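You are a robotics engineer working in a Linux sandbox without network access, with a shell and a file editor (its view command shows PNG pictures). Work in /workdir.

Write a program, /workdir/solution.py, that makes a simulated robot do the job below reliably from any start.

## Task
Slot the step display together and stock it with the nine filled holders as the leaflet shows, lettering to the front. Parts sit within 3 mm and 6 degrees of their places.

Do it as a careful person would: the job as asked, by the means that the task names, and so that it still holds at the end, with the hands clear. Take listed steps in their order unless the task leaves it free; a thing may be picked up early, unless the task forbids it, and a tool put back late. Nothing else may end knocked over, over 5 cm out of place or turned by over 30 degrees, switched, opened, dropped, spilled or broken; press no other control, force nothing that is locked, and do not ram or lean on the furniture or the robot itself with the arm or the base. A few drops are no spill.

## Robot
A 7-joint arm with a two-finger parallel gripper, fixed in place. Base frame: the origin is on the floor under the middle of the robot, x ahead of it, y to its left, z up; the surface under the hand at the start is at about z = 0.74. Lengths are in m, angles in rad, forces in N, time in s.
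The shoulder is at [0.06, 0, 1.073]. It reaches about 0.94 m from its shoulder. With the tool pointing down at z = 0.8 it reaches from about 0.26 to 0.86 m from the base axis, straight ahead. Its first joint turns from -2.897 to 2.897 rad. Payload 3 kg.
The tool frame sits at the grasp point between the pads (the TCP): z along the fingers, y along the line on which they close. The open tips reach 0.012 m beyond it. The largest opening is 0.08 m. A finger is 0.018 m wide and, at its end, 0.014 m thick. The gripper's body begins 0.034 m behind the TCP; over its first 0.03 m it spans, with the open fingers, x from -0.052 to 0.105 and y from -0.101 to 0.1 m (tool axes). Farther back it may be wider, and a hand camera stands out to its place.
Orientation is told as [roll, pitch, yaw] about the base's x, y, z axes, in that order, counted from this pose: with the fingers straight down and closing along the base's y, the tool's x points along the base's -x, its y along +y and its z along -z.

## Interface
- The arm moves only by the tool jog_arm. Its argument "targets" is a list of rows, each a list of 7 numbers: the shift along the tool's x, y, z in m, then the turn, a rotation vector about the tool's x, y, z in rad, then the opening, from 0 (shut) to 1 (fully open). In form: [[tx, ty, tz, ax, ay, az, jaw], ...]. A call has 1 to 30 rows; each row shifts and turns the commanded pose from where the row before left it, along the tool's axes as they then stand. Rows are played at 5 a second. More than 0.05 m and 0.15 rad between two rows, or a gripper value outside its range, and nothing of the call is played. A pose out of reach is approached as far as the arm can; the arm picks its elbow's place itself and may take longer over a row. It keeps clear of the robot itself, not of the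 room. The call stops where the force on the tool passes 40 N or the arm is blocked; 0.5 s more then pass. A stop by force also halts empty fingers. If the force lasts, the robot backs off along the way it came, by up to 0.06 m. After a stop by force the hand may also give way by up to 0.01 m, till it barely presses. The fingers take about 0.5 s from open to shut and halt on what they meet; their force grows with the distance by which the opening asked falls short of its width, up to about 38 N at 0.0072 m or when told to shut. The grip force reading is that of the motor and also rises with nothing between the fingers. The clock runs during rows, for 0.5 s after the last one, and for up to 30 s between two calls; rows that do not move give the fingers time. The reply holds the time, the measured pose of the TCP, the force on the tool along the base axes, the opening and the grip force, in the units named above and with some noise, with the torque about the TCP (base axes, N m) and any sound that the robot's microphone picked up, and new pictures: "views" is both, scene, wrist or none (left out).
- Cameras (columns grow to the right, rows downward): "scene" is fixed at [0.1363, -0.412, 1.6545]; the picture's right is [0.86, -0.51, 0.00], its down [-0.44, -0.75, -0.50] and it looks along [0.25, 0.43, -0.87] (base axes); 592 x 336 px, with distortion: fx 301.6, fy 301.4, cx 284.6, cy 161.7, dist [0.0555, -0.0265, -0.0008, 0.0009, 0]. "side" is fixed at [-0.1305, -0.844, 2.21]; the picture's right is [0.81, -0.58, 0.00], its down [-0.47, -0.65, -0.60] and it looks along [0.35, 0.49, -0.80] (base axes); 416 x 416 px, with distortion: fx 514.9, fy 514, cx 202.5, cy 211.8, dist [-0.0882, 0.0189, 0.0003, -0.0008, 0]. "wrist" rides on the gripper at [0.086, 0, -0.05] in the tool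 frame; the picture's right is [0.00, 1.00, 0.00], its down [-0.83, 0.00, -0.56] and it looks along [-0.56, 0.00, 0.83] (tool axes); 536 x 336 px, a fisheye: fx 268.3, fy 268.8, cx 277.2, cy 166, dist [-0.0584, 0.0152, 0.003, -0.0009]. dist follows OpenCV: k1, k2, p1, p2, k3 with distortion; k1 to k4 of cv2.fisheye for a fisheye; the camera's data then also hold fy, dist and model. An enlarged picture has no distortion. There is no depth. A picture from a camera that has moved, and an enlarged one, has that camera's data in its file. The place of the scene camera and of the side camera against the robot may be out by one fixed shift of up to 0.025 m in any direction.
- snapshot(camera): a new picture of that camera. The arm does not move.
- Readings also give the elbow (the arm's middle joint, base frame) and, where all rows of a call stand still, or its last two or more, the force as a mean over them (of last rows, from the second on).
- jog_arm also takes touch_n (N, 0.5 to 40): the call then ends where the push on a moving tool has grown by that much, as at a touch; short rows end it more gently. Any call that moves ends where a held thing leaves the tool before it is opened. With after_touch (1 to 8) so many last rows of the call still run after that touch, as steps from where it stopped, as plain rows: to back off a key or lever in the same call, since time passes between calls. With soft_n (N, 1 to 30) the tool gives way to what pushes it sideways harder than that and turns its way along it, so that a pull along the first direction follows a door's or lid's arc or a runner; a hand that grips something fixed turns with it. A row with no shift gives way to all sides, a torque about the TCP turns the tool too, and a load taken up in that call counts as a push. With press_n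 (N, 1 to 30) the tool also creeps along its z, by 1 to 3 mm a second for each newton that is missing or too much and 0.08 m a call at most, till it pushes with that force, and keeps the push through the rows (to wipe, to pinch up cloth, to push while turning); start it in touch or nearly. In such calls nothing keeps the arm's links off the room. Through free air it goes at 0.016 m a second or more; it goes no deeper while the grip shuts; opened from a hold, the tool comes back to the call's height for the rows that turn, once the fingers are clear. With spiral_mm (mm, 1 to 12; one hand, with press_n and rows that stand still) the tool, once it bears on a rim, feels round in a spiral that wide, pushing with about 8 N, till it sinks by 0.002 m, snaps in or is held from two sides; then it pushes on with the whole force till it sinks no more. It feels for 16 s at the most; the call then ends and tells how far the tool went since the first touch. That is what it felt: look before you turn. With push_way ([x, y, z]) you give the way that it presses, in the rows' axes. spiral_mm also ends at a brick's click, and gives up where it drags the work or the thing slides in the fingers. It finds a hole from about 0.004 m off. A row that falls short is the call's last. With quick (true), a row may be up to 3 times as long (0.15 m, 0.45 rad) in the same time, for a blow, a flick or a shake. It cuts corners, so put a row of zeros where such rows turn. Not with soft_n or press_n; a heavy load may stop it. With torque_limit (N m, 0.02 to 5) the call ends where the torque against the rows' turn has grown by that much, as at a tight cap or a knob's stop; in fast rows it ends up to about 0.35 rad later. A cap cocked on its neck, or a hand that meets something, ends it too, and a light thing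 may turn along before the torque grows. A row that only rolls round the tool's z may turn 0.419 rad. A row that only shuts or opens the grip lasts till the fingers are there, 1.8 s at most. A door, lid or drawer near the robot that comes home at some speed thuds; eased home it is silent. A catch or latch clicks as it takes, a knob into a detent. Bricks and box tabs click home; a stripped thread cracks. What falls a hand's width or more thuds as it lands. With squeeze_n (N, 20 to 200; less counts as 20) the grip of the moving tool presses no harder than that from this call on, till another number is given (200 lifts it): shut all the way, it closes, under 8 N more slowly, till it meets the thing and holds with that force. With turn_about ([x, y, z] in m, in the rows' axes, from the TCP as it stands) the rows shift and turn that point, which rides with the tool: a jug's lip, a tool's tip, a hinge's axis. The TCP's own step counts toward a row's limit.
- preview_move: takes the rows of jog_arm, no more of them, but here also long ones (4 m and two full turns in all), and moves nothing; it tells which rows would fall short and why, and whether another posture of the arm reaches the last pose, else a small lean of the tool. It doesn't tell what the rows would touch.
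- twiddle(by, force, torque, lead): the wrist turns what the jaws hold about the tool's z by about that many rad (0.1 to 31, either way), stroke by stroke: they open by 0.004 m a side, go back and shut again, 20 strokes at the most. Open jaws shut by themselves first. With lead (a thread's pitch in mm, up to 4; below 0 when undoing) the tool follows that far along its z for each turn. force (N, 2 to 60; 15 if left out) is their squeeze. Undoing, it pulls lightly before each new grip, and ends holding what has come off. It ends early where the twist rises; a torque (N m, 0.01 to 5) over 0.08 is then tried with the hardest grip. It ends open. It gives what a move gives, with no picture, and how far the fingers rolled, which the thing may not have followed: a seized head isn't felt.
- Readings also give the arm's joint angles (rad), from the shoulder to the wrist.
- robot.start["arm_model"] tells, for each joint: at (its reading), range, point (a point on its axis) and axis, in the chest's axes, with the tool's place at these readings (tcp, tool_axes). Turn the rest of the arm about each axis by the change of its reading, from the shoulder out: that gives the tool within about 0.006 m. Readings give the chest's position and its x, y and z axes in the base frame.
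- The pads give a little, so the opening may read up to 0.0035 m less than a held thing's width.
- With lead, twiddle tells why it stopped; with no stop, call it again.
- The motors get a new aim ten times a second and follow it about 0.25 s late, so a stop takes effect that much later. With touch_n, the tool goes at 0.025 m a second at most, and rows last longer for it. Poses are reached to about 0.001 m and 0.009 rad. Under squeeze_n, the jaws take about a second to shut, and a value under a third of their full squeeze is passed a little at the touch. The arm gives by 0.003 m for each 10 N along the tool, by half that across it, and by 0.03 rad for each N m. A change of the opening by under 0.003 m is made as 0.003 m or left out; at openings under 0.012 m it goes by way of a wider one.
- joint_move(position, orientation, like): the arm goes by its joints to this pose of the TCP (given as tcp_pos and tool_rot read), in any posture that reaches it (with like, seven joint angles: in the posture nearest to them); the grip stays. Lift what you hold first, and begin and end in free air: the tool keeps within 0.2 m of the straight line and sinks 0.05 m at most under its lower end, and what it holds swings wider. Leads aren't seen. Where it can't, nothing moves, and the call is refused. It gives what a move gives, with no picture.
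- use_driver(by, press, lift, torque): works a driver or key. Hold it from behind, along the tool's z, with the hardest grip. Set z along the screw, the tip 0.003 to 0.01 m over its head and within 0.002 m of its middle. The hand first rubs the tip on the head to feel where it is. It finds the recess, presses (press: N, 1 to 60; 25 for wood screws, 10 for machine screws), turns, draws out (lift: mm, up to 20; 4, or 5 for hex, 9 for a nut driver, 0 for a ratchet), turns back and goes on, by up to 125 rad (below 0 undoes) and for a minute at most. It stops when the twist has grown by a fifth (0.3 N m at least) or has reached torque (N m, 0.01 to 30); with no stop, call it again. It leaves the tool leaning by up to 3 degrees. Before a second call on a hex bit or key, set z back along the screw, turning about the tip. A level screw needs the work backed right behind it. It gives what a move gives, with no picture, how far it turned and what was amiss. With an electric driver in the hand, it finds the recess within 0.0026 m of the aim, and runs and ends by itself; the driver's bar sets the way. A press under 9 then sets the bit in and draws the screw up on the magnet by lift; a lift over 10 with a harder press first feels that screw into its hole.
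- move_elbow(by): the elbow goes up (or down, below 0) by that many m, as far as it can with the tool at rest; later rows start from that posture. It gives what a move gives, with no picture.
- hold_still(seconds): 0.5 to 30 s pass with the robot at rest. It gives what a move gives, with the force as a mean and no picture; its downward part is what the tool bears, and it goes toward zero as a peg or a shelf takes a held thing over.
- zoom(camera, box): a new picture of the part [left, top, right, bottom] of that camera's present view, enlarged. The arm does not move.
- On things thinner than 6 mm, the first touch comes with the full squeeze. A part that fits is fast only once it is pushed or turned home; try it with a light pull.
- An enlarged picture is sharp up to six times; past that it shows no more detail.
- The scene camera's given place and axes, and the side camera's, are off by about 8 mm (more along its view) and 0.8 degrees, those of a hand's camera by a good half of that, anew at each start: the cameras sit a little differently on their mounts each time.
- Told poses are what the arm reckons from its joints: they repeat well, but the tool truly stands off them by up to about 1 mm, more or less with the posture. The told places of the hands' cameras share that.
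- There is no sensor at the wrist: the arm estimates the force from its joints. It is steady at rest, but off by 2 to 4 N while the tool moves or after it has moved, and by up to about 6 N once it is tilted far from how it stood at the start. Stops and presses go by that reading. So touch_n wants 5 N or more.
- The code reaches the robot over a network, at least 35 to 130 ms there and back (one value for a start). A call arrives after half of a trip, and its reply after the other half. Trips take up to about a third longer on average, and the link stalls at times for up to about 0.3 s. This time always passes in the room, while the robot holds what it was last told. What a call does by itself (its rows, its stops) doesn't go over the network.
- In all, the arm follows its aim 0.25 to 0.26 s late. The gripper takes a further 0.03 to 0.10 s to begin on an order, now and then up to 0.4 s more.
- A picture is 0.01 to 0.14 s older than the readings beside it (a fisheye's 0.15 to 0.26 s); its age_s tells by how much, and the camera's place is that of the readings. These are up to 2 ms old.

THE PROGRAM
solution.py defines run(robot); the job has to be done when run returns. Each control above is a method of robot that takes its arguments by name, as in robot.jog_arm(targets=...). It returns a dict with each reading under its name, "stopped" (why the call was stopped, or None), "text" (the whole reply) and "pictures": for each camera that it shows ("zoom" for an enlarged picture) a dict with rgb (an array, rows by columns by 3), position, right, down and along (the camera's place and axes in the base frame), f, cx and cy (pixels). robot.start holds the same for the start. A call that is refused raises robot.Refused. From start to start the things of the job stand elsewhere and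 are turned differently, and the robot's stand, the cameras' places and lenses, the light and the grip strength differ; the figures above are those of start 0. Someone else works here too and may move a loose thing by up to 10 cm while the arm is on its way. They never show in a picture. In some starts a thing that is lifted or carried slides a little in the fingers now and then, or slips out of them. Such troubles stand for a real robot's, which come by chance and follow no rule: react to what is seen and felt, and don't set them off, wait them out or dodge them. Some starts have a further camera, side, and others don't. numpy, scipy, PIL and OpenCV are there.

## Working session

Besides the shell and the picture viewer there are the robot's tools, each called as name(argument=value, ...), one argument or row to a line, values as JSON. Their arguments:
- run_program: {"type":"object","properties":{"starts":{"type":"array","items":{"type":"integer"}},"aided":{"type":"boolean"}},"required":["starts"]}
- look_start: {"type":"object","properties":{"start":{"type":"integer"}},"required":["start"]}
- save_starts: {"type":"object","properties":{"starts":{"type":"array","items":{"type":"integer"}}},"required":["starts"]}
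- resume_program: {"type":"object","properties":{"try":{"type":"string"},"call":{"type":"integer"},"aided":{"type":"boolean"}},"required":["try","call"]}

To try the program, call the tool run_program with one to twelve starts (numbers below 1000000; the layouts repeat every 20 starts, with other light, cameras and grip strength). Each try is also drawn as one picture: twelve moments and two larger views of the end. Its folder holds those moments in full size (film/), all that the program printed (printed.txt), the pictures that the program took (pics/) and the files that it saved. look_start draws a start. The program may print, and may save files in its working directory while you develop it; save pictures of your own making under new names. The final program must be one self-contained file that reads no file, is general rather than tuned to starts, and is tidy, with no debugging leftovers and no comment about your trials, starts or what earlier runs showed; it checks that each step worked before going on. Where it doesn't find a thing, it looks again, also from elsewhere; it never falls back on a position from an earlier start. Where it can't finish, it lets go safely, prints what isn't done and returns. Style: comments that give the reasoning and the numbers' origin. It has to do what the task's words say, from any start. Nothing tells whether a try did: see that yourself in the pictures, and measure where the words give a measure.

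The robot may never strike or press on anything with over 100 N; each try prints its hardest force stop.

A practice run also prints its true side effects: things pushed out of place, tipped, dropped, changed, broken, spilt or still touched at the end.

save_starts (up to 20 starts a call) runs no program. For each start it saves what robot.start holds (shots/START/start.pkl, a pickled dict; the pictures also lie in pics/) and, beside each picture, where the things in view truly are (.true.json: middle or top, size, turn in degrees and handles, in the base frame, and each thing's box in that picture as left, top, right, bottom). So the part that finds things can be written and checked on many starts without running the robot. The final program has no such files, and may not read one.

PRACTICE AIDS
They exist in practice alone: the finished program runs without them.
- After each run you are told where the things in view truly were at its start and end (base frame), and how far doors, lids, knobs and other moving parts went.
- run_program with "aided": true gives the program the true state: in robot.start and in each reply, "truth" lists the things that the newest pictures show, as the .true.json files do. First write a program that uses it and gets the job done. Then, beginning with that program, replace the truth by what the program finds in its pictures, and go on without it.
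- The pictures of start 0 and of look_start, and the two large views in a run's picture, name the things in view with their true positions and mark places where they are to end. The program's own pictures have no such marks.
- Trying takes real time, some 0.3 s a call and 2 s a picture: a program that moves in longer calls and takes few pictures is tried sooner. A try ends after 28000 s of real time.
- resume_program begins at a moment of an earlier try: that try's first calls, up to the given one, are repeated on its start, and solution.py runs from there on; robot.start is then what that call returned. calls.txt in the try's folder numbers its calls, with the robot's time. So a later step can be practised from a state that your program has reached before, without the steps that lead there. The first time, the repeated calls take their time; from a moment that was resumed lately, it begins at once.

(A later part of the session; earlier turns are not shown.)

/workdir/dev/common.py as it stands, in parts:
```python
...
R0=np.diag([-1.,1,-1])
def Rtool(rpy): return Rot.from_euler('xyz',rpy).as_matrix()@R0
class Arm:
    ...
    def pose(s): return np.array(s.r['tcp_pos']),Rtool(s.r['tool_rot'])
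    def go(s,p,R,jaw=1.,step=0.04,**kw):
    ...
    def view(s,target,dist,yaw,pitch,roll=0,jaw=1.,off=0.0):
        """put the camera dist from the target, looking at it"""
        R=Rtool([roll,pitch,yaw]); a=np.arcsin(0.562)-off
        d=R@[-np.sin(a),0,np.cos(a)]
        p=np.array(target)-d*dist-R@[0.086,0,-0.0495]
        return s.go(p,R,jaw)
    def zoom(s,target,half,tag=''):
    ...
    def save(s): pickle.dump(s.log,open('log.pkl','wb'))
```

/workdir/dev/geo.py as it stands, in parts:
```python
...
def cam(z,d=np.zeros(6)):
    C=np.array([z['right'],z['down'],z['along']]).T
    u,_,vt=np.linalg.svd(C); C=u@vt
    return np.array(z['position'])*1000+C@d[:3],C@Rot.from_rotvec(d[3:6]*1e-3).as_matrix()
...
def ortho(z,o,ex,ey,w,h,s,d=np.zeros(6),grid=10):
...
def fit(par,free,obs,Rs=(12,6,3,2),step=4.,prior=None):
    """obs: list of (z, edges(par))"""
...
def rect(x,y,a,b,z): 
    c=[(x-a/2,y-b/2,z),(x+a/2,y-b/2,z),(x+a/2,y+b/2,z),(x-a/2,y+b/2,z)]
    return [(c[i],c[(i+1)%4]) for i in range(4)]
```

View /workdir/pics/a.png

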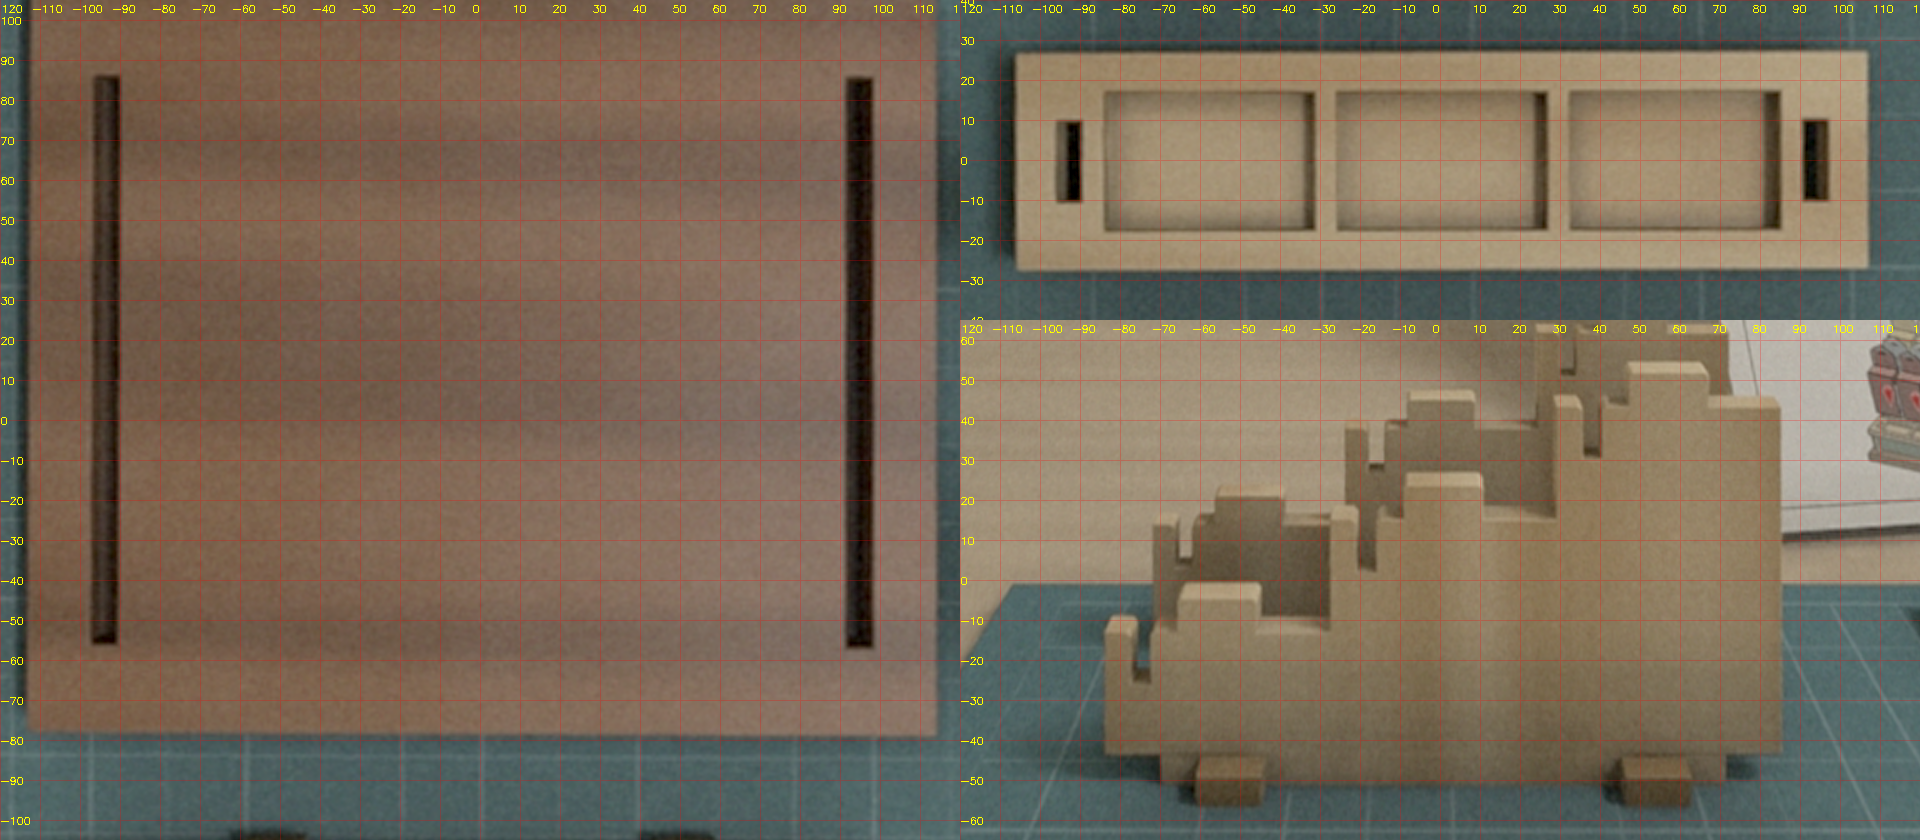

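```bash
cd /workdir && cat > /tmp/t.py <<'E'
import sys; sys.path.insert(0,'dev')
from geo import *
L=pickle.load(open('runs/004_start3/log.pkl','rb'))
def sh(p):
    E=[]
    for i in (-1,0,1):
        x=p['sx']+i*80
        E+=rect(x,p['sy'],p['sa'],p['sb'],p['sz'])
        for s in (-1,1): E+=rect(x,p['sy']+s*p['ss'],p['sl'],p['sw'],p['sz'])
    return E
def base(p):
    E=rect(p['bx'],p['by'],p['ba'],p['bb'],p['bz'])
    for s in (-1,1): E+=rect(p['bx']+p['bo'],p['by']+s*p['bs'],p['bl'],p['bw'],p['bz'])
    return E
par=dict(sx=480,sy=302,sa=54,sb=212,sz=763,ss=93.7,sl=20.6,sw=6.6,bx=595,by=34,ba=186,bb=228,bz=758,bo=0,bs=94,bl=141,bw=6.6,d0=3,d1=2.1,d2=-12,d3=3.8,d4=.8,d5=2.4)
ds=[f'd{i}' for i in range(6)]
obs=[(L[i],base) for i in range(8)]+[(L[i],sh) for i in (8,9,10,11)]
par=fit(par,['bx','by','bz','ba','bb'],obs[:8],Rs=(5,4,3))
fr=list(par)
par=fit(par,fr,obs,Rs=(3,2))
p2=fit(par,fr+['d6','d7','d8'],obs,Rs=(2,))
pr={f'v{k}_{i}':(0.3 if i<3 else 0.5) for k in range(12) for i in range(6)}
p3=fit(par,fr+list(pr),obs,Rs=(2,),prior=pr)
pickle.dump(par,open('/tmp/par.pkl','wb'))
d=np.array([par[k] for k in ds])
ims=[ortho(L[i],(624,296+dy,z),(0,-1,0),(0,0,1),70,56,9,d,grid=5) for i,dy,z in ((17,56,780),(15,0,810),(13,-56,830),(18,56,760),(14,-56,760))]
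ims.append(ortho(L[24],(426,34-90,760),(0,-1,0),(0,0,1),70,56,9,d,grid=5))
cv2.imwrite('pics/a.png',np.vstack([np.hstack(ims[:3]),np.hstack(ims[3:])])[:,:,::-1])
E
time python3 /tmp/t.py
```

```text
med [1.16, 0.47, 1.05, 1.3, 0.82, 0.94, 1.05, 0.74]
{'bx': 594.8, 'by': 33.24, 'bz': 759.6, 'ba': 184.23, 'bb': 224.39}
med [0.39, 0.24, 1.02, 1.22, 0.3, 0.46, 0.41, 0.22, 0.09, 0.38, 0.21, 0.15]
{'sx': 479.79, 'sy': 302.19, 'sa': 54.1, 'sb': 212.67, 'sz': 765.77, 'ss': 93.26, 'sl': 20.54, 'sw': 6.43, 'bx': 594.71, 'by': 33.43, 'ba': 183.98, 'bb': 224.04, 'bz': 762.05, 'bo': -0.37, 'bs': 93.08, 'bl': 140.19, 'bw': 6.79, 'd0': 2.58, 'd1': 1.12, 'd2': -14.07, 'd3': -0.22, 'd4': 2.16, 'd5': 1.98}
med [0.34, 0.3, 0.84, 1.13, 0.25, 0.53, 0.43, 0.19, 0.1, 0.33, 0.22, 0.15]
{'sx': 479.77, 'sy': 302.17, 'sa': 54.08, 'sb': 212.67, 'sz': 765.57, 'ss': 93.25, 'sl': 20.55, 'sw': 6.41, 'bx': 594.74, 'by': 33.45, 'ba': 183.75, 'bb': 223.85, 'bz': 762.09, 'bo': -0.44, 'bs': 92.99, 'bl': 139.94, 'bw': 6.79, 'd0': 3.33, 'd1': 1.02, 'd2': -19.07, 'd3': -4.68, 'd4': 2.36, 'd5': 1.7, 'd6': 15.8, 'd7': 1.06, 'd8': 1.86}
med [0.06, 0.1, 0.07, 0.15, 0.11, 0.07, 0.13, 0.12, 0.07, 0.07, 0.05, 0.09]
{'sx': 479.79, 'sy': 302.16, 'sa': 54.08, 'sb': 212.3, 'sz': 765.29, 'ss': 93.11, 'sl': 20.55, 'sw': 6.43, 'bx': 593.93, 'by': 33.77, 'ba': 183.24, 'bb': 223.12, 'bz': 762.61, 'bo': -0.21, 'bs': 92.7, 'bl': 140.09, 'bw': 6.71, 'd0': 3.16, 'd1': 1.37, 'd2': -13.57, 'd3': 1.43, 'd4': 0.58, 'd5': 0.92, 'v0_0': 0.02, 'v0_1': 0.02, 'v0_2': -0.01, 'v0_3': -0.04, 'v0_4': 5.38, 'v0_5': -0.01, 'v1_0': -0.16, 'v1_1': -1.21, 'v1_2': 0.38, 'v1_3': -0.12, 'v1_4': 1.66, 'v1_5': -1.12, 'v2_0': -0.35, 'v2_1': -1.24, 'v2_2': -1.4, 'v2_3': 0.06, 'v2_4': -0.08, 'v2_5': 7.33, 'v3_0': 0.03, 'v3_1': -0.1, 'v3_2': 0.07, 'v3_3':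 0.95, 'v3_4': -0.07, 'v3_5': 7.28, 'v4_0': 0.01, 'v4_1': -0.01, 'v4_2': 0.36, 'v4_3': -1.87, 'v4_4': -0.01, 'v4_5': -0.08, 'v5_0': 0.03, 'v5_1': 0.16, 'v5_2': -0.66, 'v5_3': -0.05, 'v5_4': 0.55, 'v5_5': -5.08, 'v6_0': -0.01, 'v6_1': 0.53, 'v6_2': -0.06, 'v6_3': 0.15, 'v6_4': 2.14, 'v6_5': -7.01, 'v7_0': -1.15, 'v7_1': -0.11, 'v7_2': -0.08, 'v7_3': 0.02, 'v7_4': -0.06, 'v7_5': 1.94, 'v8_0': 0.0, 'v8_1': 0.13, 'v8_2': 0.4, 'v8_3': 0.03, 'v8_4': 0.11, 'v8_5': -0.06, 'v9_0': 0.49, 'v9_1': 0.23, 'v9_2': -1.21, 'v9_3': -0.22, 'v9_4': 0.07, 'v9_5': 3.87, 'v10_0': 0.0, 'v10_1': -0.08, 'v10_2': 0.93, 'v10_3': 0.14, 'v10_4': -0.0, 'v10_5': 0.24, 'v11_0': 0.04, 'v11_1': 0.05, 'v11_2': -0.04, 'v11_3': 0.03, 'v11_4': -0.54, 'v11_5': 2.11}
real	0m6.292s
user	0m10.052s
sys	0m0.206s
```

View /workdir/pics/a.png

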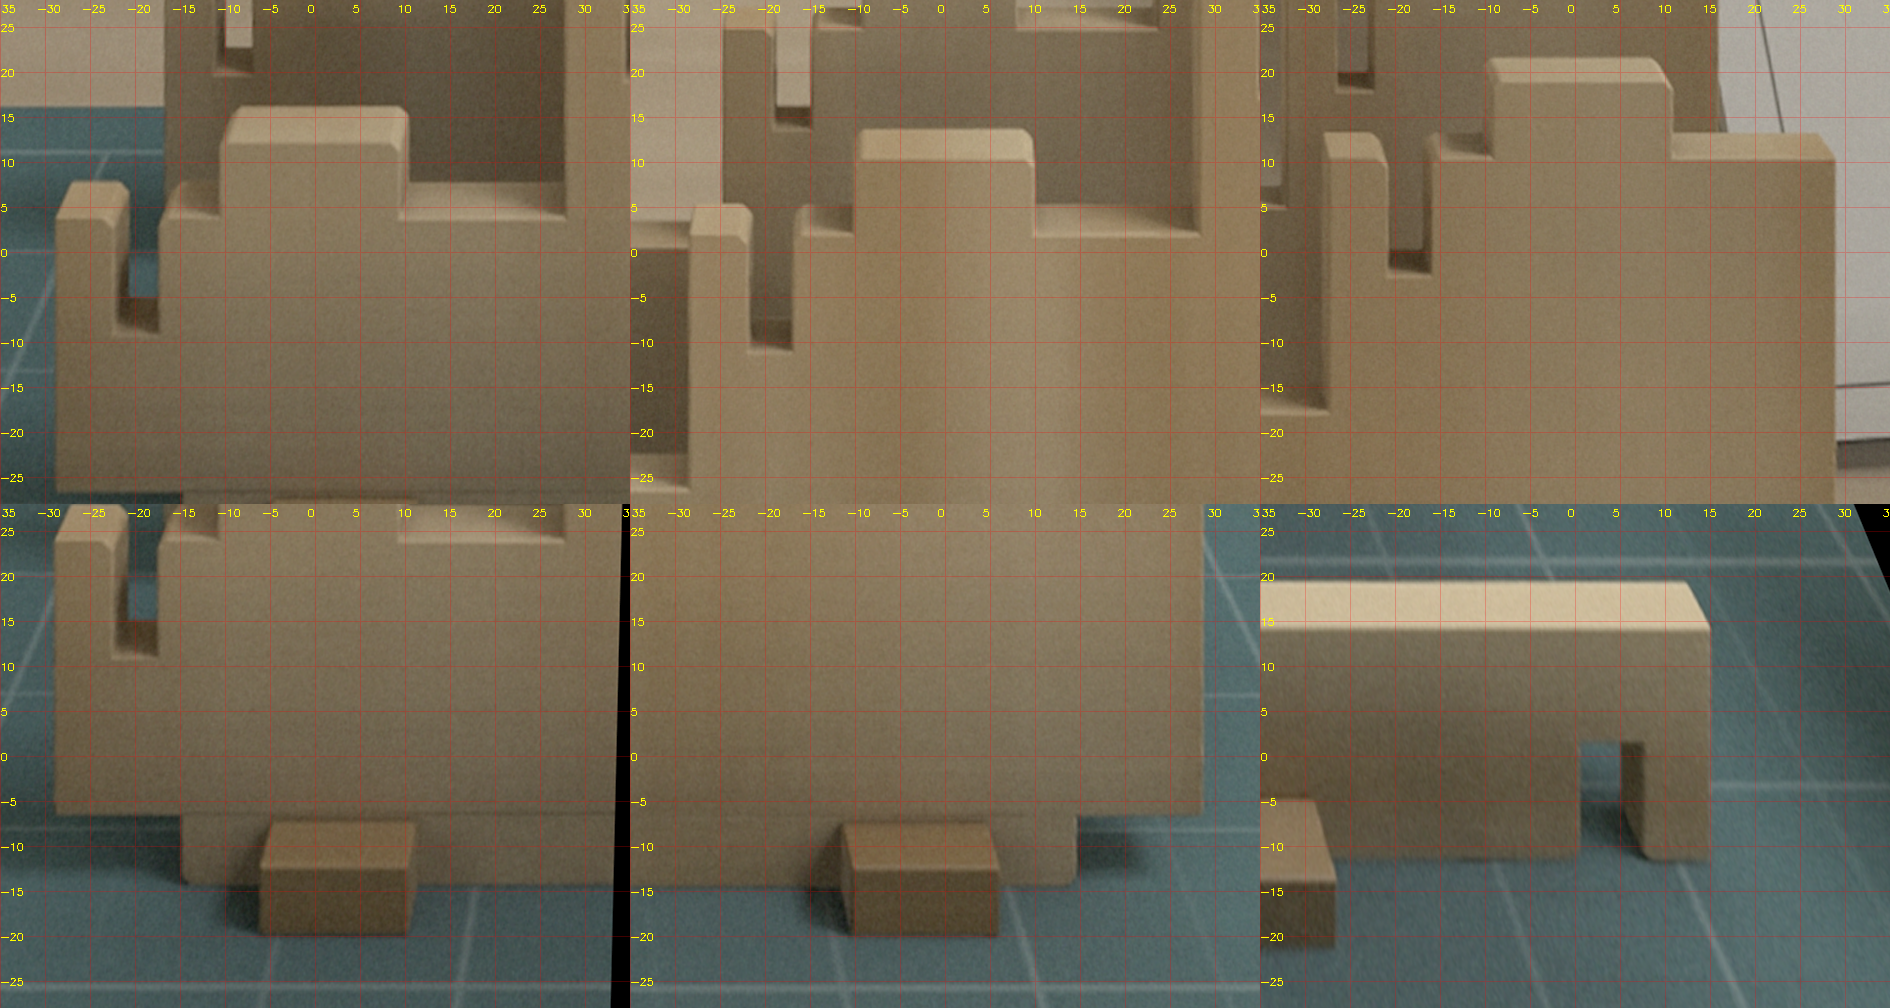

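```bash
cd /workdir && cat > /tmp/t.py <<'E'
import sys; sys.path.insert(0,'dev')
from geo import *
from common import Rtool
L=pickle.load(open('runs/004_start3/log.pkl','rb'))
C0=None
for i,z in enumerate(L[:20]):
    c,C=cam(z);R=Rtool(z['rot']);M=R.T@C
    if C0 is None: C0=M
    print(i,np.round(R.T@(c-np.array(z['tcp'])*1000),1),np.round(Rot.from_matrix(M@C0.T).as_rotvec()*1e3,1),np.round(c,1),z['age_s'])
E
python3 /tmp/t.py
cat dev/common.py > solution.py; cat >> solution.py <<'E'
def run(robot):
    a=Arm(robot)
    def hs(t=0.5):
        a.r=robot.hold_still(seconds=t); print('   hold',a.r['tcp_pos'],a.r['tool_rot'],a.r['joint angles'],a.r['force'])
    try:
        B=[0.594,0.034,0.758]
        a.go([0.5,0.1,1.05],Rtool([0,0,0]))
        for i in range(4): hs()
        for row in [[0,0,0,0,0,0]]*2+[[.0002,0,0,0,0,0]]*6+[[-.0002,0,0,0,0,0]]*6+[[0,.0002,0,0,0,0]]*6+[[0,-.0002,0,0,0,0]]*6+[[0,0,0,0,0,.002]]*6+[[0,0,0,0,0,-.002]]*6+[[0,0,.002,0,0,0]]*8:
            a.r=robot.jog_arm(targets=[row+[1]]); print(row,a.r['tcp_pos'],a.r['tool_rot'],a.r['joint angles'],a.r['force'])
        for yaw,pitch,d in ((0,0.0,0.36),(0,0.55,0.30),(0.8,0.3,0.32),(1.57,0.0,0.36),(1.57,0.55,0.3),(0.8,0.3,0.32),(-0.8,0.3,0.34),(-1.57,0.0,0.38),(-1.57,0.55,0.30),(-0.8,0.3,0.34),(0,0,0.36),(0,0,0.26),(0,-0.3,0.28)):
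            a.view(B,d,yaw,pitch,off=0.15); hs(1.); a.zoom(B,130,'base')
        S=[0.48,0.302,0.76]
        for yaw,pitch,d in ((-1.57,0.2,0.32),(0,0.45,0.28),(0,0.0,0.32),(1.57,0.2,0.32)):
            a.view(S,d,yaw,pitch,off=0.15); hs(1.); a.zoom(S,130,'shelves')
    finally: a.save()
E
```

```text
0 [ 85.8  -0.  -49.6] [0. 0. 0.] [ 434.7   33.8 1080.1] 0.231
1 [ 84.8  -0.1 -50. ] [2.2 2.2 1.2] [ 621.9   35.3 1054.6] 0.247
2 [ 85.9  -0.5 -49.9] [-0.2  0.5 -0. ] [5.5750e+02 3.0000e-01 1.0708e+03] 0.253
3 [ 86.7  -0.3 -49.9] [-2.1  1.1  1.7] [ 590.8 -122.5 1079.4] 0.26
4 [ 85.9  -0.3 -49.4] [-1.1 -0.2 -1.2] [ 590.4   65.1 1054.4] 0.256
5 [ 85.5  -0.2 -50.1] [-0.4  0.  -0.1] [ 555.9   68.6 1091.4] 0.238
6 [ 86.2   0.6 -49.6] [-1.9 -0.4 -0.2] [ 590.   198.4 1097.1] 0.244
7 [ 85.1   0.3 -50.2] [-0.3 -2.4  1.1] [ 590.8    2.9 1053.7] 0.24
8 [ 85.9   0.4 -49.8] [-0.1  0.1 -0. ] [ 481.   379.8 1070.4] 0.24
9 [ 85.4  -0.3 -50. ] [-0.3  0.5  1.8] [ 481.5  301.4 1039.2] 0.251
10 [ 85.8  -0.2 -49.7] [-0.1  0.5  0.7] [ 342.1  302.7 1049.4] 0.231
11 [ 86.4  -0.4 -49.6] [-1.3  1.6  0.4] [ 481.1  222.9 1069.9] 0.242
12 [ 86.3  -0.8 -49.7] [ 0.4  1.3 -1.8] [374.6 295.8 959.7] 0.23
13 [ 86.3  -0.8 -49.7] [ 0.3  1.7 -2.3] [374.6 295.8 959.7] 0.247
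14 [ 86.2  -0.8 -49.8] [ 0.1  1.9 -2.7] [374.6 295.8 959.8] 0.231
15 [ 86.3  -0.9 -49.8] [ 0.   2.1 -3.2] [374.5 295.7 959.8] 0.258
16 [ 86.3  -0.9 -49.8] [-0.1  2.2 -3.5] [374.5 295.7 959.8] 0.241
17 [ 86.3  -0.9 -49.8] [-0.1  2.3 -3.7] [374.5 295.7 959.8] 0.258
18 [ 86.3  -0.7 -49.7] [-0.1  2.4 -3.6] [374.5 295.9 959.7] 0.242
19 [ 85.9  -0.4 -49.2] [-0.2  0.6 -0.3] [ 480.9  295.5 1010.9] 0.25
```

run_program(
  starts=[3],
  aided=true,
)

```text
start 3: the program ran to its end; ended at 101 s after 102 calls; force stops 0; side effects: none; picture: runs/005_start3/film.png
truly, at the start (base frame, m): stepped side panel middle [0.627, 0.296, 0.797], turned -180.0 degrees; stepped side panel middle [0.672, 0.296, 0.797], turned -180.0 degrees; name board middle [0.392, 0.034, 0.759], turned -90.0 degrees; pocket shelf middle [0.4, 0.302, 0.758], turned -90.0 degrees; filled gift holder middle [0.527, -0.228, 0.804], turned -92.0 degrees; filled gift holder middle [0.427, -0.146, 0.804], turned -85.0 degrees; filled gift holder middle [0.627, -0.31, 0.804], turned -78.0 degrees; notched rail middle [0.428, 0.034, 0.759], turned -90.0 degrees; pocket shelf middle [0.48, 0.302, 0.758], turned -90.0 degrees; filled gift holder middle [0.444, -0.311, 0.804], turned 140.0 degrees; filled gift holder middle [0.62, -0.14, 0.804], turned 78.0 degrees; filled gift holder middle [0.442, -0.211, 0.804], turned -91.0 degrees; notched rail middle [0.464, 0.034, 0.759], turned -90.0 degrees; pocket shelf middle [0.56, 0.302, 0.758], turned -90.0 degrees; filled gift holder middle [0.527, -0.31, 0.804], turned -100.0 degrees; filled gift holder middle [0.627, -0.228, 0.804], turned -93.0 degrees
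truly, at the end (base frame, m): stepped side panel middle [0.627, 0.296, 0.797], turned -180.0 degrees; stepped side panel middle [0.672, 0.296, 0.797], turned -180.0 degrees; name board middle [0.392, 0.034, 0.759], turned -90.0 degrees; pocket shelf middle [0.4, 0.302, 0.758], turned -90.0 degrees; filled gift holder middle [0.527, -0.228, 0.804], turned -92.0 degrees; filled gift holder middle [0.427, -0.146, 0.804], turned -85.0 degrees; filled gift holder middle [0.627, -0.31, 0.804], turned -78.0 degrees; notched rail middle [0.428, 0.034, 0.759], turned -90.0 degrees; pocket shelf middle [0.48, 0.302, 0.758], turned -90.0 degrees; filled gift holder middle [0.444, -0.311, 0.804], turned 140.0 degrees; filled gift holder middle [0.62, -0.14, 0.804], turned 78.0 degrees; filled gift holder middle [0.442, -0.211, 0.804], turned -91.0 degrees; notched rail middle [0.464, 0.034, 0.759], turned -90.0 degrees; pocket shelf middle [0.56, 0.302, 0.758], turned -90.0 degrees; filled gift holder middle [0.527, -0.31, 0.804], turned -100.0 degrees; filled gift holder middle [0.627, -0.228, 0.804], turned -93.0 degrees
 0.0799 0.1 None t 69.8
   hold [0.5935, -0.0454, 0.9696] [0.005, 0.548, -1.571] [0.162, 0.185, -0.412, 2.136, 0.693, 1.096, 0.916] [-2.0, 0.8, 1.3]
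zoom 8 base [146, 0, 406, 260] 413.3 271.0 354.5
go [0.6064 0.0212 1.0216] err mm [0.3 0.6 0.6] mrad [1.  7.6 0.5] F [-0.5, 0.1, -0.6] gap 0.0799 0.1 None t 73.1
   hold [0.6067, 0.0216, 1.0224] [-0.005, 0.305, -0.8] [0.271, 0.18, -0.314, 1.946, 0.272, 1.265, 0.639] [-0.3, -0.6, 0.0]
zoom 9 base [147, 0, 407, 260] 413.2 268.3 354.2
go [0.5244 0.034  1.0332] err mm [ 0.3  0.  -0.9] mrad [ 3. -5.  0.] F [0.9, 0.5, 0.2] gap 0.0799 0.0 None t 76.8
   hold [0.5246, 0.034, 1.0321] [0.003, -0.005, 0.0] [0.394, -0.209, -0.316, 2.402, -0.077, 0.935, 0.131] [1.7, -0.1, 0.3]
zoom 10 base [146, 0, 406, 260] 413.3 271.0 354.5
go [0.5677 0.034  0.943 ] err mm [ 0.3 -0.3  0.2] mrad [-2.  3.  0.] F [0.7, 0.2, 1.3] gap 0.0799 0.0 None t 79.5
   hold [0.5676, 0.0339, 0.9428] [-0.002, 0.0, 0.0] [0.393, 0.073, -0.325, 2.346, 0.033, 0.726, 0.044] [0.9, -0.4, 1.5]
zoom 11 base [147, 0, 407, 260] 413.2 268.3 354.2
go [0.5006 0.034  0.9416] err mm [-0.8 -0.1  0.2] mrad [-3.8  2.  -3.2] F [0.0, 0.3, -1.1] gap 0.0799 0.1 None t 82.2
   hold [0.5001, 0.0337, 0.9418] [-0.002, -0.297, -0.002] [0.326, -0.182, -0.288, 2.763, -0.251, 0.264, 0.272] [0.2, -1.1, 0.6]
zoom 12 base [148, 0, 408, 260] 413.3 265.7 354.3
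go [0.48   0.3057 1.0047] err mm [-0.8 -0.3  1.1] mrad [1.  2.  3.4] F [0.3, 0.4, 0.4] gap 0.0799 0.0 None t 86.9
   hold [0.4794, 0.3055, 1.0054] [-0.002, 0.203, -1.564] [0.461, -0.051, 0.131, 2.342, 0.257, 0.756, 1.977] [0.2, 0.6, 0.1]
zoom 13 shelves [148, 0, 408, 260] 413.3 265.7 354.3
go [0.5368 0.302  0.958 ] err mm [ 0.4 -0.8  0.2] mrad [ 1.8 -3.   1.1] F [3.2, 0.9, 1.7] gap 0.0799 0.0 None t 91.5
   hold [0.5369, 0.3017, 0.9579] [0.0, 0.445, -0.003] [0.4, 0.4, 0.108, 1.784, 0.175, 1.354, 0.438] [2.9, 0.6, 2.1]
zoom 14 shelves [147, 0, 407, 260] 413.2 268.3 354.2
go [0.4277 0.302  0.9991] err mm [-0.1 -0.4  0.4] mrad [-2.  3.  0.] F [1.9, 0.7, 0.1] gap 0.0799 0.0 None t 94.5
   hold [0.4277, 0.3016, 0.9995] [-0.002, 0.005, 0.0] [0.506, -0.12, 0.18, 2.403, 0.031, 0.86, 0.663] [2.1, 0.6, 0.0]
zoom 15 shelves [147, 0, 407, 260] 413.2 268.3 354.2
go [0.48   0.2983 1.0047] err mm [0.  0.4 0.2] mrad [1.  2.  0.6] F [-0.4, 0.3, 0.4] gap 0.0799 0.1 None t 99.1
   hold [0.4799, 0.2989, 1.0049] [0.002, 0.199, 1.568] [0.504, 0.047, 0.164, 2.168, -0.187, 1.061, -0.798] [0.0, 0.4, 0.8]
zoom 16 shelves [146, 0, 406, 260] 413.3 271.0 354.5
```

```bash
cd /workdir && head -52 runs/005_start3/printed.txt | tr -d ',' | cut -c1-150
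cat > /tmp/t.py <<'E'
import sys; sys.path.insert(0,'dev')
from geo import *
L=pickle.load(open('runs/005_start3/log.pkl','rb'))
def sh(p):
    E=[]
    for i in (-1,0,1):
        x=p['sx']+i*80
        E+=rect(x,p['sy'],p['sa'],p['sb'],p['sz'])
        for s in (-1,1): E+=rect(x,p['sy']+s*p['ss'],p['sl'],p['sw'],p['sz'])
    return E
def base(p):
    E=rect(p['bx'],p['by'],p['ba'],p['bb'],p['bz'])
    for s in (-1,1): E+=rect(p['bx']+p['bo'],p['by']+s*p['bs'],p['bl'],p['bw'],p['bz'])
    return E
par=dict(sx=480,sy=302,sa=54,sb=212,sz=763,ss=93,sl=20.6,sw=6.6,bx=595,by=34,ba=184,bb=224,bz=760,bo=0,bs=93,bl=141,bw=6.6,d0=3,d1=2.1,d2=-12,d3=3.8,d4=.8,d5=2.4)
ds=[f'd{i}' for i in range(6)]
obs=[(z,base if z['tag']=='base' else sh) for z in L]
par=fit(par,ds+['bx','by','bz','sz'],obs,Rs=(5,4,3))
fr=list(par)
par=fit(par,fr,obs,Rs=(3,2))
for k,(z,f) in enumerate(obs):
    print(k,z['q'],end=' ')
    p=fit(par,['v0_3','v0_4','v0_5','v0_2'],[(z,f)],Rs=(3,2))
E
python3 /tmp/t.py | tr -d "'," | awk '/med/{printf "%s ",$0;next}1'
```

```text
go [0.5  0.1  1.05] err mm [-0.3 -0.7 -0.1] mrad [2. 2. 3.] F [0.1 -0.3 0.4] gap 0.0799 0.0 None t 1.4
   hold [0.4995 0.0997 1.0498] [0.0 0.0 0.002] [0.412 -0.271 -0.182 2.419 -0.058 0.988 0.267] [-0.2 -0.3 0.2]
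   hold [0.4995 0.0997 1.0498] [0.0 0.0 0.002] [0.412 -0.271 -0.182 2.419 -0.058 0.988 0.267] [0.0 -0.4 0.3]
   hold [0.4995 0.0997 1.0498] [0.0 0.0 0.002] [0.412 -0.271 -0.182 2.419 -0.058 0.988 0.267] [-0.1 -0.5 0.3]
   hold [0.4995 0.0997 1.0498] [0.0 0.0 0.002] [0.412 -0.271 -0.182 2.419 -0.058 0.988 0.267] [0.0 -0.4 0.2]
[0 0 0 0 0 0] [0.4995 0.0997 1.0498] [0.0 0.0 0.002] [0.412 -0.271 -0.182 2.419 -0.058 0.988 0.267] [-0.1 -0.5 0.3]
[0 0 0 0 0 0] [0.4995 0.0997 1.0498] [0.0 0.0 0.002] [0.412 -0.271 -0.182 2.419 -0.058 0.988 0.267] [-0.2 -0.4 0.3]
[0.0002 0 0 0 0 0] [0.4995 0.0997 1.0498] [0.0 0.0 0.002] [0.412 -0.271 -0.182 2.419 -0.058 0.988 0.267] [-0.2 -0.5 0.2]
[0.0002 0 0 0 0 0] [0.4995 0.0997 1.0498] [0.0 0.0 0.002] [0.412 -0.271 -0.182 2.419 -0.058 0.988 0.267] [-0.1 -0.4 0.3]
[0.0002 0 0 0 0 0] [0.4995 0.0997 1.0498] [0.0 0.0 0.002] [0.412 -0.271 -0.182 2.419 -0.058 0.988 0.267] [-0.1 -0.5 0.3]
[0.0002 0 0 0 0 0] [0.4995 0.0997 1.0498] [0.0 0.0 0.002] [0.412 -0.271 -0.182 2.419 -0.058 0.988 0.267] [-0.2 -0.5 0.3]
[0.0002 0 0 0 0 0] [0.4995 0.0997 1.0498] [0.0 0.0 0.002] [0.412 -0.271 -0.182 2.419 -0.058 0.988 0.267] [-0.1 -0.4 0.3]
[0.0002 0 0 0 0 0] [0.4995 0.0997 1.0498] [0.0 0.0 0.002] [0.412 -0.271 -0.182 2.419 -0.058 0.988 0.267] [-0.1 -0.4 0.3]
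[-0.0002 0 0 0 0 0] [0.4991 0.0995 1.0497] [0.0 0.0 0.002] [0.412 -0.271 -0.182 2.421 -0.058 0.988 0.267] [0.7 0.1 0.5]
[-0.0002 0 0 0 0 0] [0.4991 0.0995 1.0496] [0.0 0.0 0.002] [0.412 -0.271 -0.182 2.421 -0.059 0.988 0.267] [0.8 0.2 0.3]
[-0.0002 0 0 0 0 0] [0.4991 0.0995 1.0497] [0.0 0.0 0.002] [0.412 -0.271 -0.182 2.421 -0.059 0.988 0.267] [0.7 0.2 0.4]
[-0.0002 0 0 0 0 0] [0.4991 0.0995 1.0496] [0.0 0.0 0.002] [0.412 -0.271 -0.182 2.421 -0.058 0.988 0.267] [0.7 0.1 0.4]
[-0.0002 0 0 0 0 0] [0.4991 0.0995 1.0497] [0.0 0.0 0.002] [0.412 -0.271 -0.182 2.421 -0.058 0.988 0.267] [0.6 0.2 0.4]
[-0.0002 0 0 0 0 0] [0.4998 0.1002 1.0496] [0.0 0.0 0.002] [0.412 -0.269 -0.182 2.419 -0.058 0.988 0.267] [0.7 0.8 0.7]
[0 0.0002 0 0 0 0] [0.4998 0.1001 1.0497] [0.0 0.0 0.002] [0.412 -0.269 -0.182 2.419 -0.058 0.988 0.267] [0.8 0.8 0.6]
[0 0.0002 0 0 0 0] [0.4998 0.1001 1.0497] [0.0 0.0 0.002] [0.412 -0.269 -0.182 2.419 -0.058 0.988 0.267] [0.9 0.9 0.7]
[0 0.0002 0 0 0 0] [0.4998 0.1001 1.0497] [0.0 0.0 0.002] [0.412 -0.269 -0.182 2.419 -0.058 0.988 0.267] [0.8 0.8 0.6]
[0 0.0002 0 0 0 0] [0.4998 0.1001 1.0497] [0.0 0.0 0.002] [0.412 -0.269 -0.182 2.419 -0.058 0.988 0.267] [0.7 0.8 0.5]
[0 0.0002 0 0 0 0] [0.4998 0.1001 1.0497] [0.0 0.0 0.002] [0.412 -0.269 -0.182 2.419 -0.058 0.988 0.267] [0.8 0.8 0.7]
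[0 0.0002 0 0 0 0] [0.4998 0.1001 1.0497] [0.0 0.0 0.002] [0.412 -0.269 -0.182 2.419 -0.058 0.988 0.267] [0.7 0.8 0.6]
[0 -0.0002 0 0 0 0] [0.4998 0.1001 1.0497] [0.0 0.0 0.002] [0.412 -0.269 -0.182 2.419 -0.058 0.988 0.267] [0.9 0.7 0.6]
[0 -0.0002 0 0 0 0] [0.4998 0.1001 1.0497] [0.0 0.0 0.002] [0.412 -0.269 -0.182 2.419 -0.058 0.988 0.267] [0.8 0.8 0.4]
[0 -0.0002 0 0 0 0] [0.4998 0.1001 1.0497] [0.0 0.0 0.002] [0.412 -0.269 -0.182 2.419 -0.058 0.988 0.267] [0.9 0.7 0.7]
[0 -0.0002 0 0 0 0] [0.4998 0.1001 1.0497] [0.0 0.0 0.002] [0.412 -0.269 -0.182 2.419 -0.058 0.988 0.267] [0.9 0.9 0.6]
[0 -0.0002 0 0 0 0] [0.4998 0.1001 1.0497] [0.0 0.0 0.002] [0.412 -0.269 -0.182 2.419 -0.058 0.988 0.267] [0.9 0.8 0.7]
[0 -0.0002 0 0 0 0] [0.4998 0.1001 1.0497] [0.0 0.0 0.002] [0.412 -0.269 -0.182 2.419 -0.058 0.988 0.267] [0.9 0.8 0.7]
[0 0 0 0 0 0.002] [0.4998 0.1001 1.0497] [0.0 0.0 0.002] [0.412 -0.269 -0.182 2.419 -0.058 0.988 0.267] [0.9 0.7 0.5]
[0 0 0 0 0 0.002] [0.4998 0.1001 1.0497] [0.0 0.0 -0.007] [0.412 -0.269 -0.18 2.419 -0.058 0.988 0.276] [0.6 0.4 -0.2]
[0 0 0 0 0 0.002] [0.4998 0.1001 1.0497] [0.0 0.0 -0.007] [0.412 -0.269 -0.18 2.419 -0.058 0.988 0.276] [0.7 0.3 -0.4]
[0 0 0 0 0 0.002] [0.4998 0.1001 1.0497] [0.0 0.0 -0.007] [0.412 -0.269 -0.18 2.419 -0.058 0.988 0.276] [0.7 0.4 -0.3]
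[0 0 0 0 0 0.002] [0.4998 0.1001 1.0497] [0.0 0.0 -0.007] [0.412 -0.269 -0.18 2.419 -0.058 0.988 0.276] [0.7 0.4 -0.3]
[0 0 0 0 0 0.002] [0.4998 0.1001 1.0497] [0.0 0.0 -0.007] [0.412 -0.269 -0.18 2.419 -0.058 0.988 0.276] [0.5 0.4 -0.3]
[0 0 0 0 0 -0.002] [0.4998 0.1001 1.0497] [0.0 0.0 -0.007] [0.412 -0.269 -0.18 2.419 -0.058 0.988 0.276] [0.7 0.5 -0.3]
[0 0 0 0 0 -0.002] [0.4998 0.1001 1.0497] [0.0 0.0 -0.007] [0.412 -0.269 -0.18 2.419 -0.058 0.988 0.276] [0.7 0.4 -0.4]
[0 0 0 0 0 -0.002] [0.4998 0.1001 1.0497] [0.0 0.0 -0.007] [0.412 -0.269 -0.18 2.419 -0.058 0.988 0.276] [0.8 0.5 -0.5]
[0 0 0 0 0 -0.002] [0.4998 0.1001 1.0497] [0.0 0.0 -0.007] [0.412 -0.269 -0.18 2.419 -0.058 0.988 0.276] [0.7 0.5 -0.4]
[0 0 0 0 0 -0.002] [0.4998 0.1001 1.0497] [0.0 0.0 -0.007] [0.412 -0.269 -0.18 2.419 -0.058 0.988 0.276] [0.7 0.5 -0.4]
[0 0 0 0 0 -0.002] [0.4998 0.1001 1.0497] [0.0 0.0 0.002] [0.412 -0.269 -0.182 2.419 -0.058 0.988 0.267] [0.2 0.4 -1.0]
[0 0 0.002 0 0 0] [0.4998 0.1004 1.0485] [0.0 0.0 0.002] [0.412 -0.267 -0.182 2.421 -0.058 0.984 0.267] [0.5 0.2 -0.2]
[0 0 0.002 0 0 0] [0.4999 0.1002 1.0461] [0.0 0.0 0.002] [0.412 -0.264 -0.182 2.424 -0.058 0.979 0.267] [1.7 -0.2 0.4]
[0 0 0.002 0 0 0] [0.4999 0.1003 1.0437] [0.0 0.0 0.002] [0.412 -0.26 -0.182 2.428 -0.056 0.972 0.267] [0.0 -0.1 0.8]
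[0 0 0.002 0 0 0] [0.5001 0.1005 1.0425] [0.0 0.0 0.002] [0.412 -0.258 -0.182 2.429 -0.056 0.969 0.265] [0.3 0.1 0.9]
[0 0 0.002 0 0 0] [0.5 0.1003 1.0401] [0.0 0.0 0.002] [0.412 -0.257 -0.182 2.433 -0.056 0.962 0.265] [0.4 -0.6 2.2]
[0 0 0.002 0 0 0] [0.4997 0.1003 1.0381] [0.0 0.0 0.002] [0.412 -0.253 -0.182 2.435 -0.056 0.956 0.265] [1.3 -0.4 1.6]
[0 0 0.002 0 0 0] [0.4999 0.1004 1.036] [0.0 0.0 0.002] [0.41 -0.251 -0.182 2.438 -0.056 0.951 0.265] [0.9 -0.1 1.8]
[0 0 0.002 0 0 0] [0.4998 0.1003 1.0341] [0.0 0.0 0.002] [0.41 -0.248 -0.182 2.442 -0.056 0.944 0.265] [1.2 -0.9 1.1]
go [0.5244 0.034  1.0332] err mm [ 0.3 -0.9 -0.1] mrad [ 2.  2. -3.] F [0.3 0.6 0.1] gap 0.0799 0.1 None t 40.7
med [0.12 0.29 0.18 0.17 0.2 0.13 0.13 0.11 0.27 0.11 0.17 0.18 0.23 0.14 0.24 0.16 0.13] {d0: 2.94 d1: 0.22 d2: -10.47 d3: 2.56 d4: 2.06 d5: 0.31 bx: 594.26 by: 33.81 bz: 756.77 sz: 762.08}
med [0.09 0.21 0.13 0.14 0.12 0.09 0.1 0.1 0.17 0.1 0.14 0.15 0.18 0.07 0.11 0.07 0.14] {sx: 479.89 sy: 301.62 sa: 54.09 sb: 212.21 sz: 762.04 ss: 93.06 sl: 20.52 sw: 6.43 bx: 594.19 by: 33.78 ba: 183.78 bb: 223.95 bz: 756.74 bo: -0.09 bs: 93.07 bl: 140.74 bw: 6.72 d0: 2.82 d1: 0.15 d2: -10.47 d3: 2.49 d4: 2.27 d5: 0.28}
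0 [0.344 -0.206 -0.267 2.396 -0.065 0.944 0.126] med [0.05] {v0_3: 0.04 v0_4: 0.14 v0_5: 0.38 v0_2: -0.02}
1 [0.229 0.684 -0.255 1.311 0.152 1.717 -0.038] med [0.08] {v0_3: -0.01 v0_4: -0.52 v0_5: -0.73 v0_2: -0.03}
2 [0.318 0.215 -0.182 1.944 -0.157 1.225 -0.59] med [0.1] {v0_3: -0.01 v0_4: -0.46 v0_5: -0.11 v0_2: 0.15}
3 [0.159 0.003 -0.227 2.168 0.003 0.97 -1.642] med [0.12] {v0_3: -0.23 v0_4: -0.08 v0_5: -0.13 v0_2: -0.12}
4 [0.405 0.229 -0.052 2.053 -0.553 1.138 -0.913] med [0.1] {v0_3: 0.27 v0_4: 0.21 v0_5: 0.13 v0_2: 0.27}
5 [0.335 0.215 -0.201 1.946 -0.152 1.225 -0.593] med [0.09] {v0_3: -0.28 v0_4: -0.26 v0_5: 0.04 v0_2: -0.02}
6 [0.283 0.178 -0.325 1.951 0.271 1.257 0.641] med [0.08] {v0_3: 0.19 v0_4: -0.39 v0_5: 0.39 v0_2: 0.19}
7 [0.449 0.012 -0.243 2.108 0.009 1.016 1.77] med [0.11] {v0_3: -0.16 v0_4: 0.28 v0_5: -0.4 v0_2: -0.23}
8 [0.162 0.185 -0.412 2.136 0.693 1.096 0.916] med [0.08] {v0_3: 0.25 v0_4: -0.3 v0_5: -0.55 v0_2: -0.13}
9 [0.271 0.18 -0.314 1.946 0.272 1.265 0.639] med [0.08] {v0_3: 0.38 v0_4: -0.42 v0_5: 0.48 v0_2: 0.12}
10 [0.394 -0.209 -0.316 2.402 -0.077 0.935 0.131] med [0.06] {v0_3: -0.62 v0_4: 0.25 v0_5: -0.06 v0_2: 0.12}
11 [0.393 0.073 -0.325 2.346 0.033 0.726 0.044] med [0.07] {v0_3: -0.36 v0_4: 0.21 v0_5: 0.37 v0_2: -0.12}
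12 [0.326 -0.182 -0.288 2.763 -0.251 0.264 0.272] med [0.06] {v0_3: 0.85 v0_4: -0.05 v0_5: 0.2 v0_2: -0.0}
13 [0.461 -0.051 0.131 2.342 0.257 0.756 1.977] med [0.06] {v0_3: 0.23 v0_4: 0.02 v0_5: -0.21 v0_2: 0.13}
14 [0.4 0.4 0.108 1.784 0.175 1.354 0.438] med [0.07] {v0_3: -0.26 v0_4: -0.1 v0_5: -0.53 v0_2: -0.05}
15 [0.506 -0.12 0.18 2.403 0.031 0.86 0.663] med [0.05] {v0_3: -0.1 v0_4: 0.24 v0_5: 0.33 v0_2: -0.0}
16 [0.504 0.047 0.164 2.168 -0.187 1.061 -0.798] med [0.07] {v0_3: 0.18 v0_4: 0.4 v0_5: -0.11 v0_2: -0.05}
```

```bash
cd /workdir && cat dev/common.py > solution.py; cat >> solution.py <<'E'
def run(robot):
    a=Arm(robot)
    p,R=a.pose(); log=[]
    def jog(rows,tag,**kw):
        nonlocal p,R
        for r in rows:
            p=p+R@r[:3]; R=R@Rot.from_rotvec(r[3:6]).as_matrix()
        a.r=robot.jog_arm(targets=[[*map(float,r),1] for r in rows],**kw)
        log.append((tag,p.copy(),Rot.from_matrix(R@R0).as_euler('xyz'),a.r['tcp_pos'],a.r['tool_rot'],a.r['joint angles'],a.r['force'],a.r['time_s']))
    Z=np.zeros(6)
    jog([np.array([-.02,-.03,.03,0,0,0])]*6+[Z]*2,'go')
    for ax,st in ((5,.002),(3,.002),(1,.0003),(0,.0003)):
        for sg in (1,-1):
            for i in range(16):
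                r=Z.copy(); r[ax]=sg*st; jog([r,Z,Z],f'ax{ax}')
    g=np.random.default_rng(0)
    for i in range(12):
        r=g.normal(size=6)*[.01,.01,.01,.03,.03,.03]
        Rr=Rot.from_rotvec(r[3:]).as_matrix()
        jog([r,Z,np.r_[-Rr.T@r[:3],-r[3:]],Z,Z,Z],'back')
    pickle.dump(log,open('log.pkl','wb'))
E
```

```text
(no output)
```

run_program(
  starts=[3],
  aided=true,
)

```text
start 3: the program ran to its end; ended at 169 s after 141 calls; force stops 0; side effects: none; picture: runs/006_start3/film.png
truly, at the start (base frame, m): stepped side panel middle [0.627, 0.296, 0.797], turned -180.0 degrees; stepped side panel middle [0.672, 0.296, 0.797], turned -180.0 degrees; name board middle [0.392, 0.034, 0.759], turned -90.0 degrees; pocket shelf middle [0.4, 0.302, 0.758], turned -90.0 degrees; filled gift holder middle [0.527, -0.228, 0.804], turned -92.0 degrees; filled gift holder middle [0.427, -0.146, 0.804], turned -85.0 degrees; filled gift holder middle [0.627, -0.31, 0.804], turned -78.0 degrees; notched rail middle [0.428, 0.034, 0.759], turned -90.0 degrees; pocket shelf middle [0.48, 0.302, 0.758], turned -90.0 degrees; filled gift holder middle [0.444, -0.311, 0.804], turned 140.0 degrees; filled gift holder middle [0.62, -0.14, 0.804], turned 78.0 degrees; filled gift holder middle [0.442, -0.211, 0.804], turned -91.0 degrees; notched rail middle [0.464, 0.034, 0.759], turned -90.0 degrees; pocket shelf middle [0.56, 0.302, 0.758], turned -90.0 degrees; filled gift holder middle [0.527, -0.31, 0.804], turned -100.0 degrees; filled gift holder middle [0.627, -0.228, 0.804], turned -93.0 degrees
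truly, at the end (base frame, m): stepped side panel middle [0.627, 0.296, 0.797], turned -180.0 degrees; stepped side panel middle [0.672, 0.296, 0.797], turned -180.0 degrees; name board middle [0.392, 0.034, 0.759], turned -90.0 degrees; pocket shelf middle [0.4, 0.302, 0.758], turned -90.0 degrees; filled gift holder middle [0.527, -0.228, 0.804], turned -92.0 degrees; filled gift holder middle [0.427, -0.146, 0.804], turned -85.0 degrees; filled gift holder middle [0.627, -0.31, 0.804], turned -78.0 degrees; notched rail middle [0.428, 0.034, 0.759], turned -90.0 degrees; pocket shelf middle [0.48, 0.302, 0.758], turned -90.0 degrees; filled gift holder middle [0.444, -0.311, 0.804], turned 140.0 degrees; filled gift holder middle [0.62, -0.14, 0.804], turned 78.0 degrees; filled gift holder middle [0.442, -0.211, 0.804], turned -91.0 degrees; notched rail middle [0.464, 0.034, 0.759], turned -90.0 degrees; pocket shelf middle [0.56, 0.302, 0.758], turned -90.0 degrees; filled gift holder middle [0.527, -0.31, 0.804], turned -100.0 degrees; filled gift holder middle [0.627, -0.228, 0.804], turned -93.0 degrees
```

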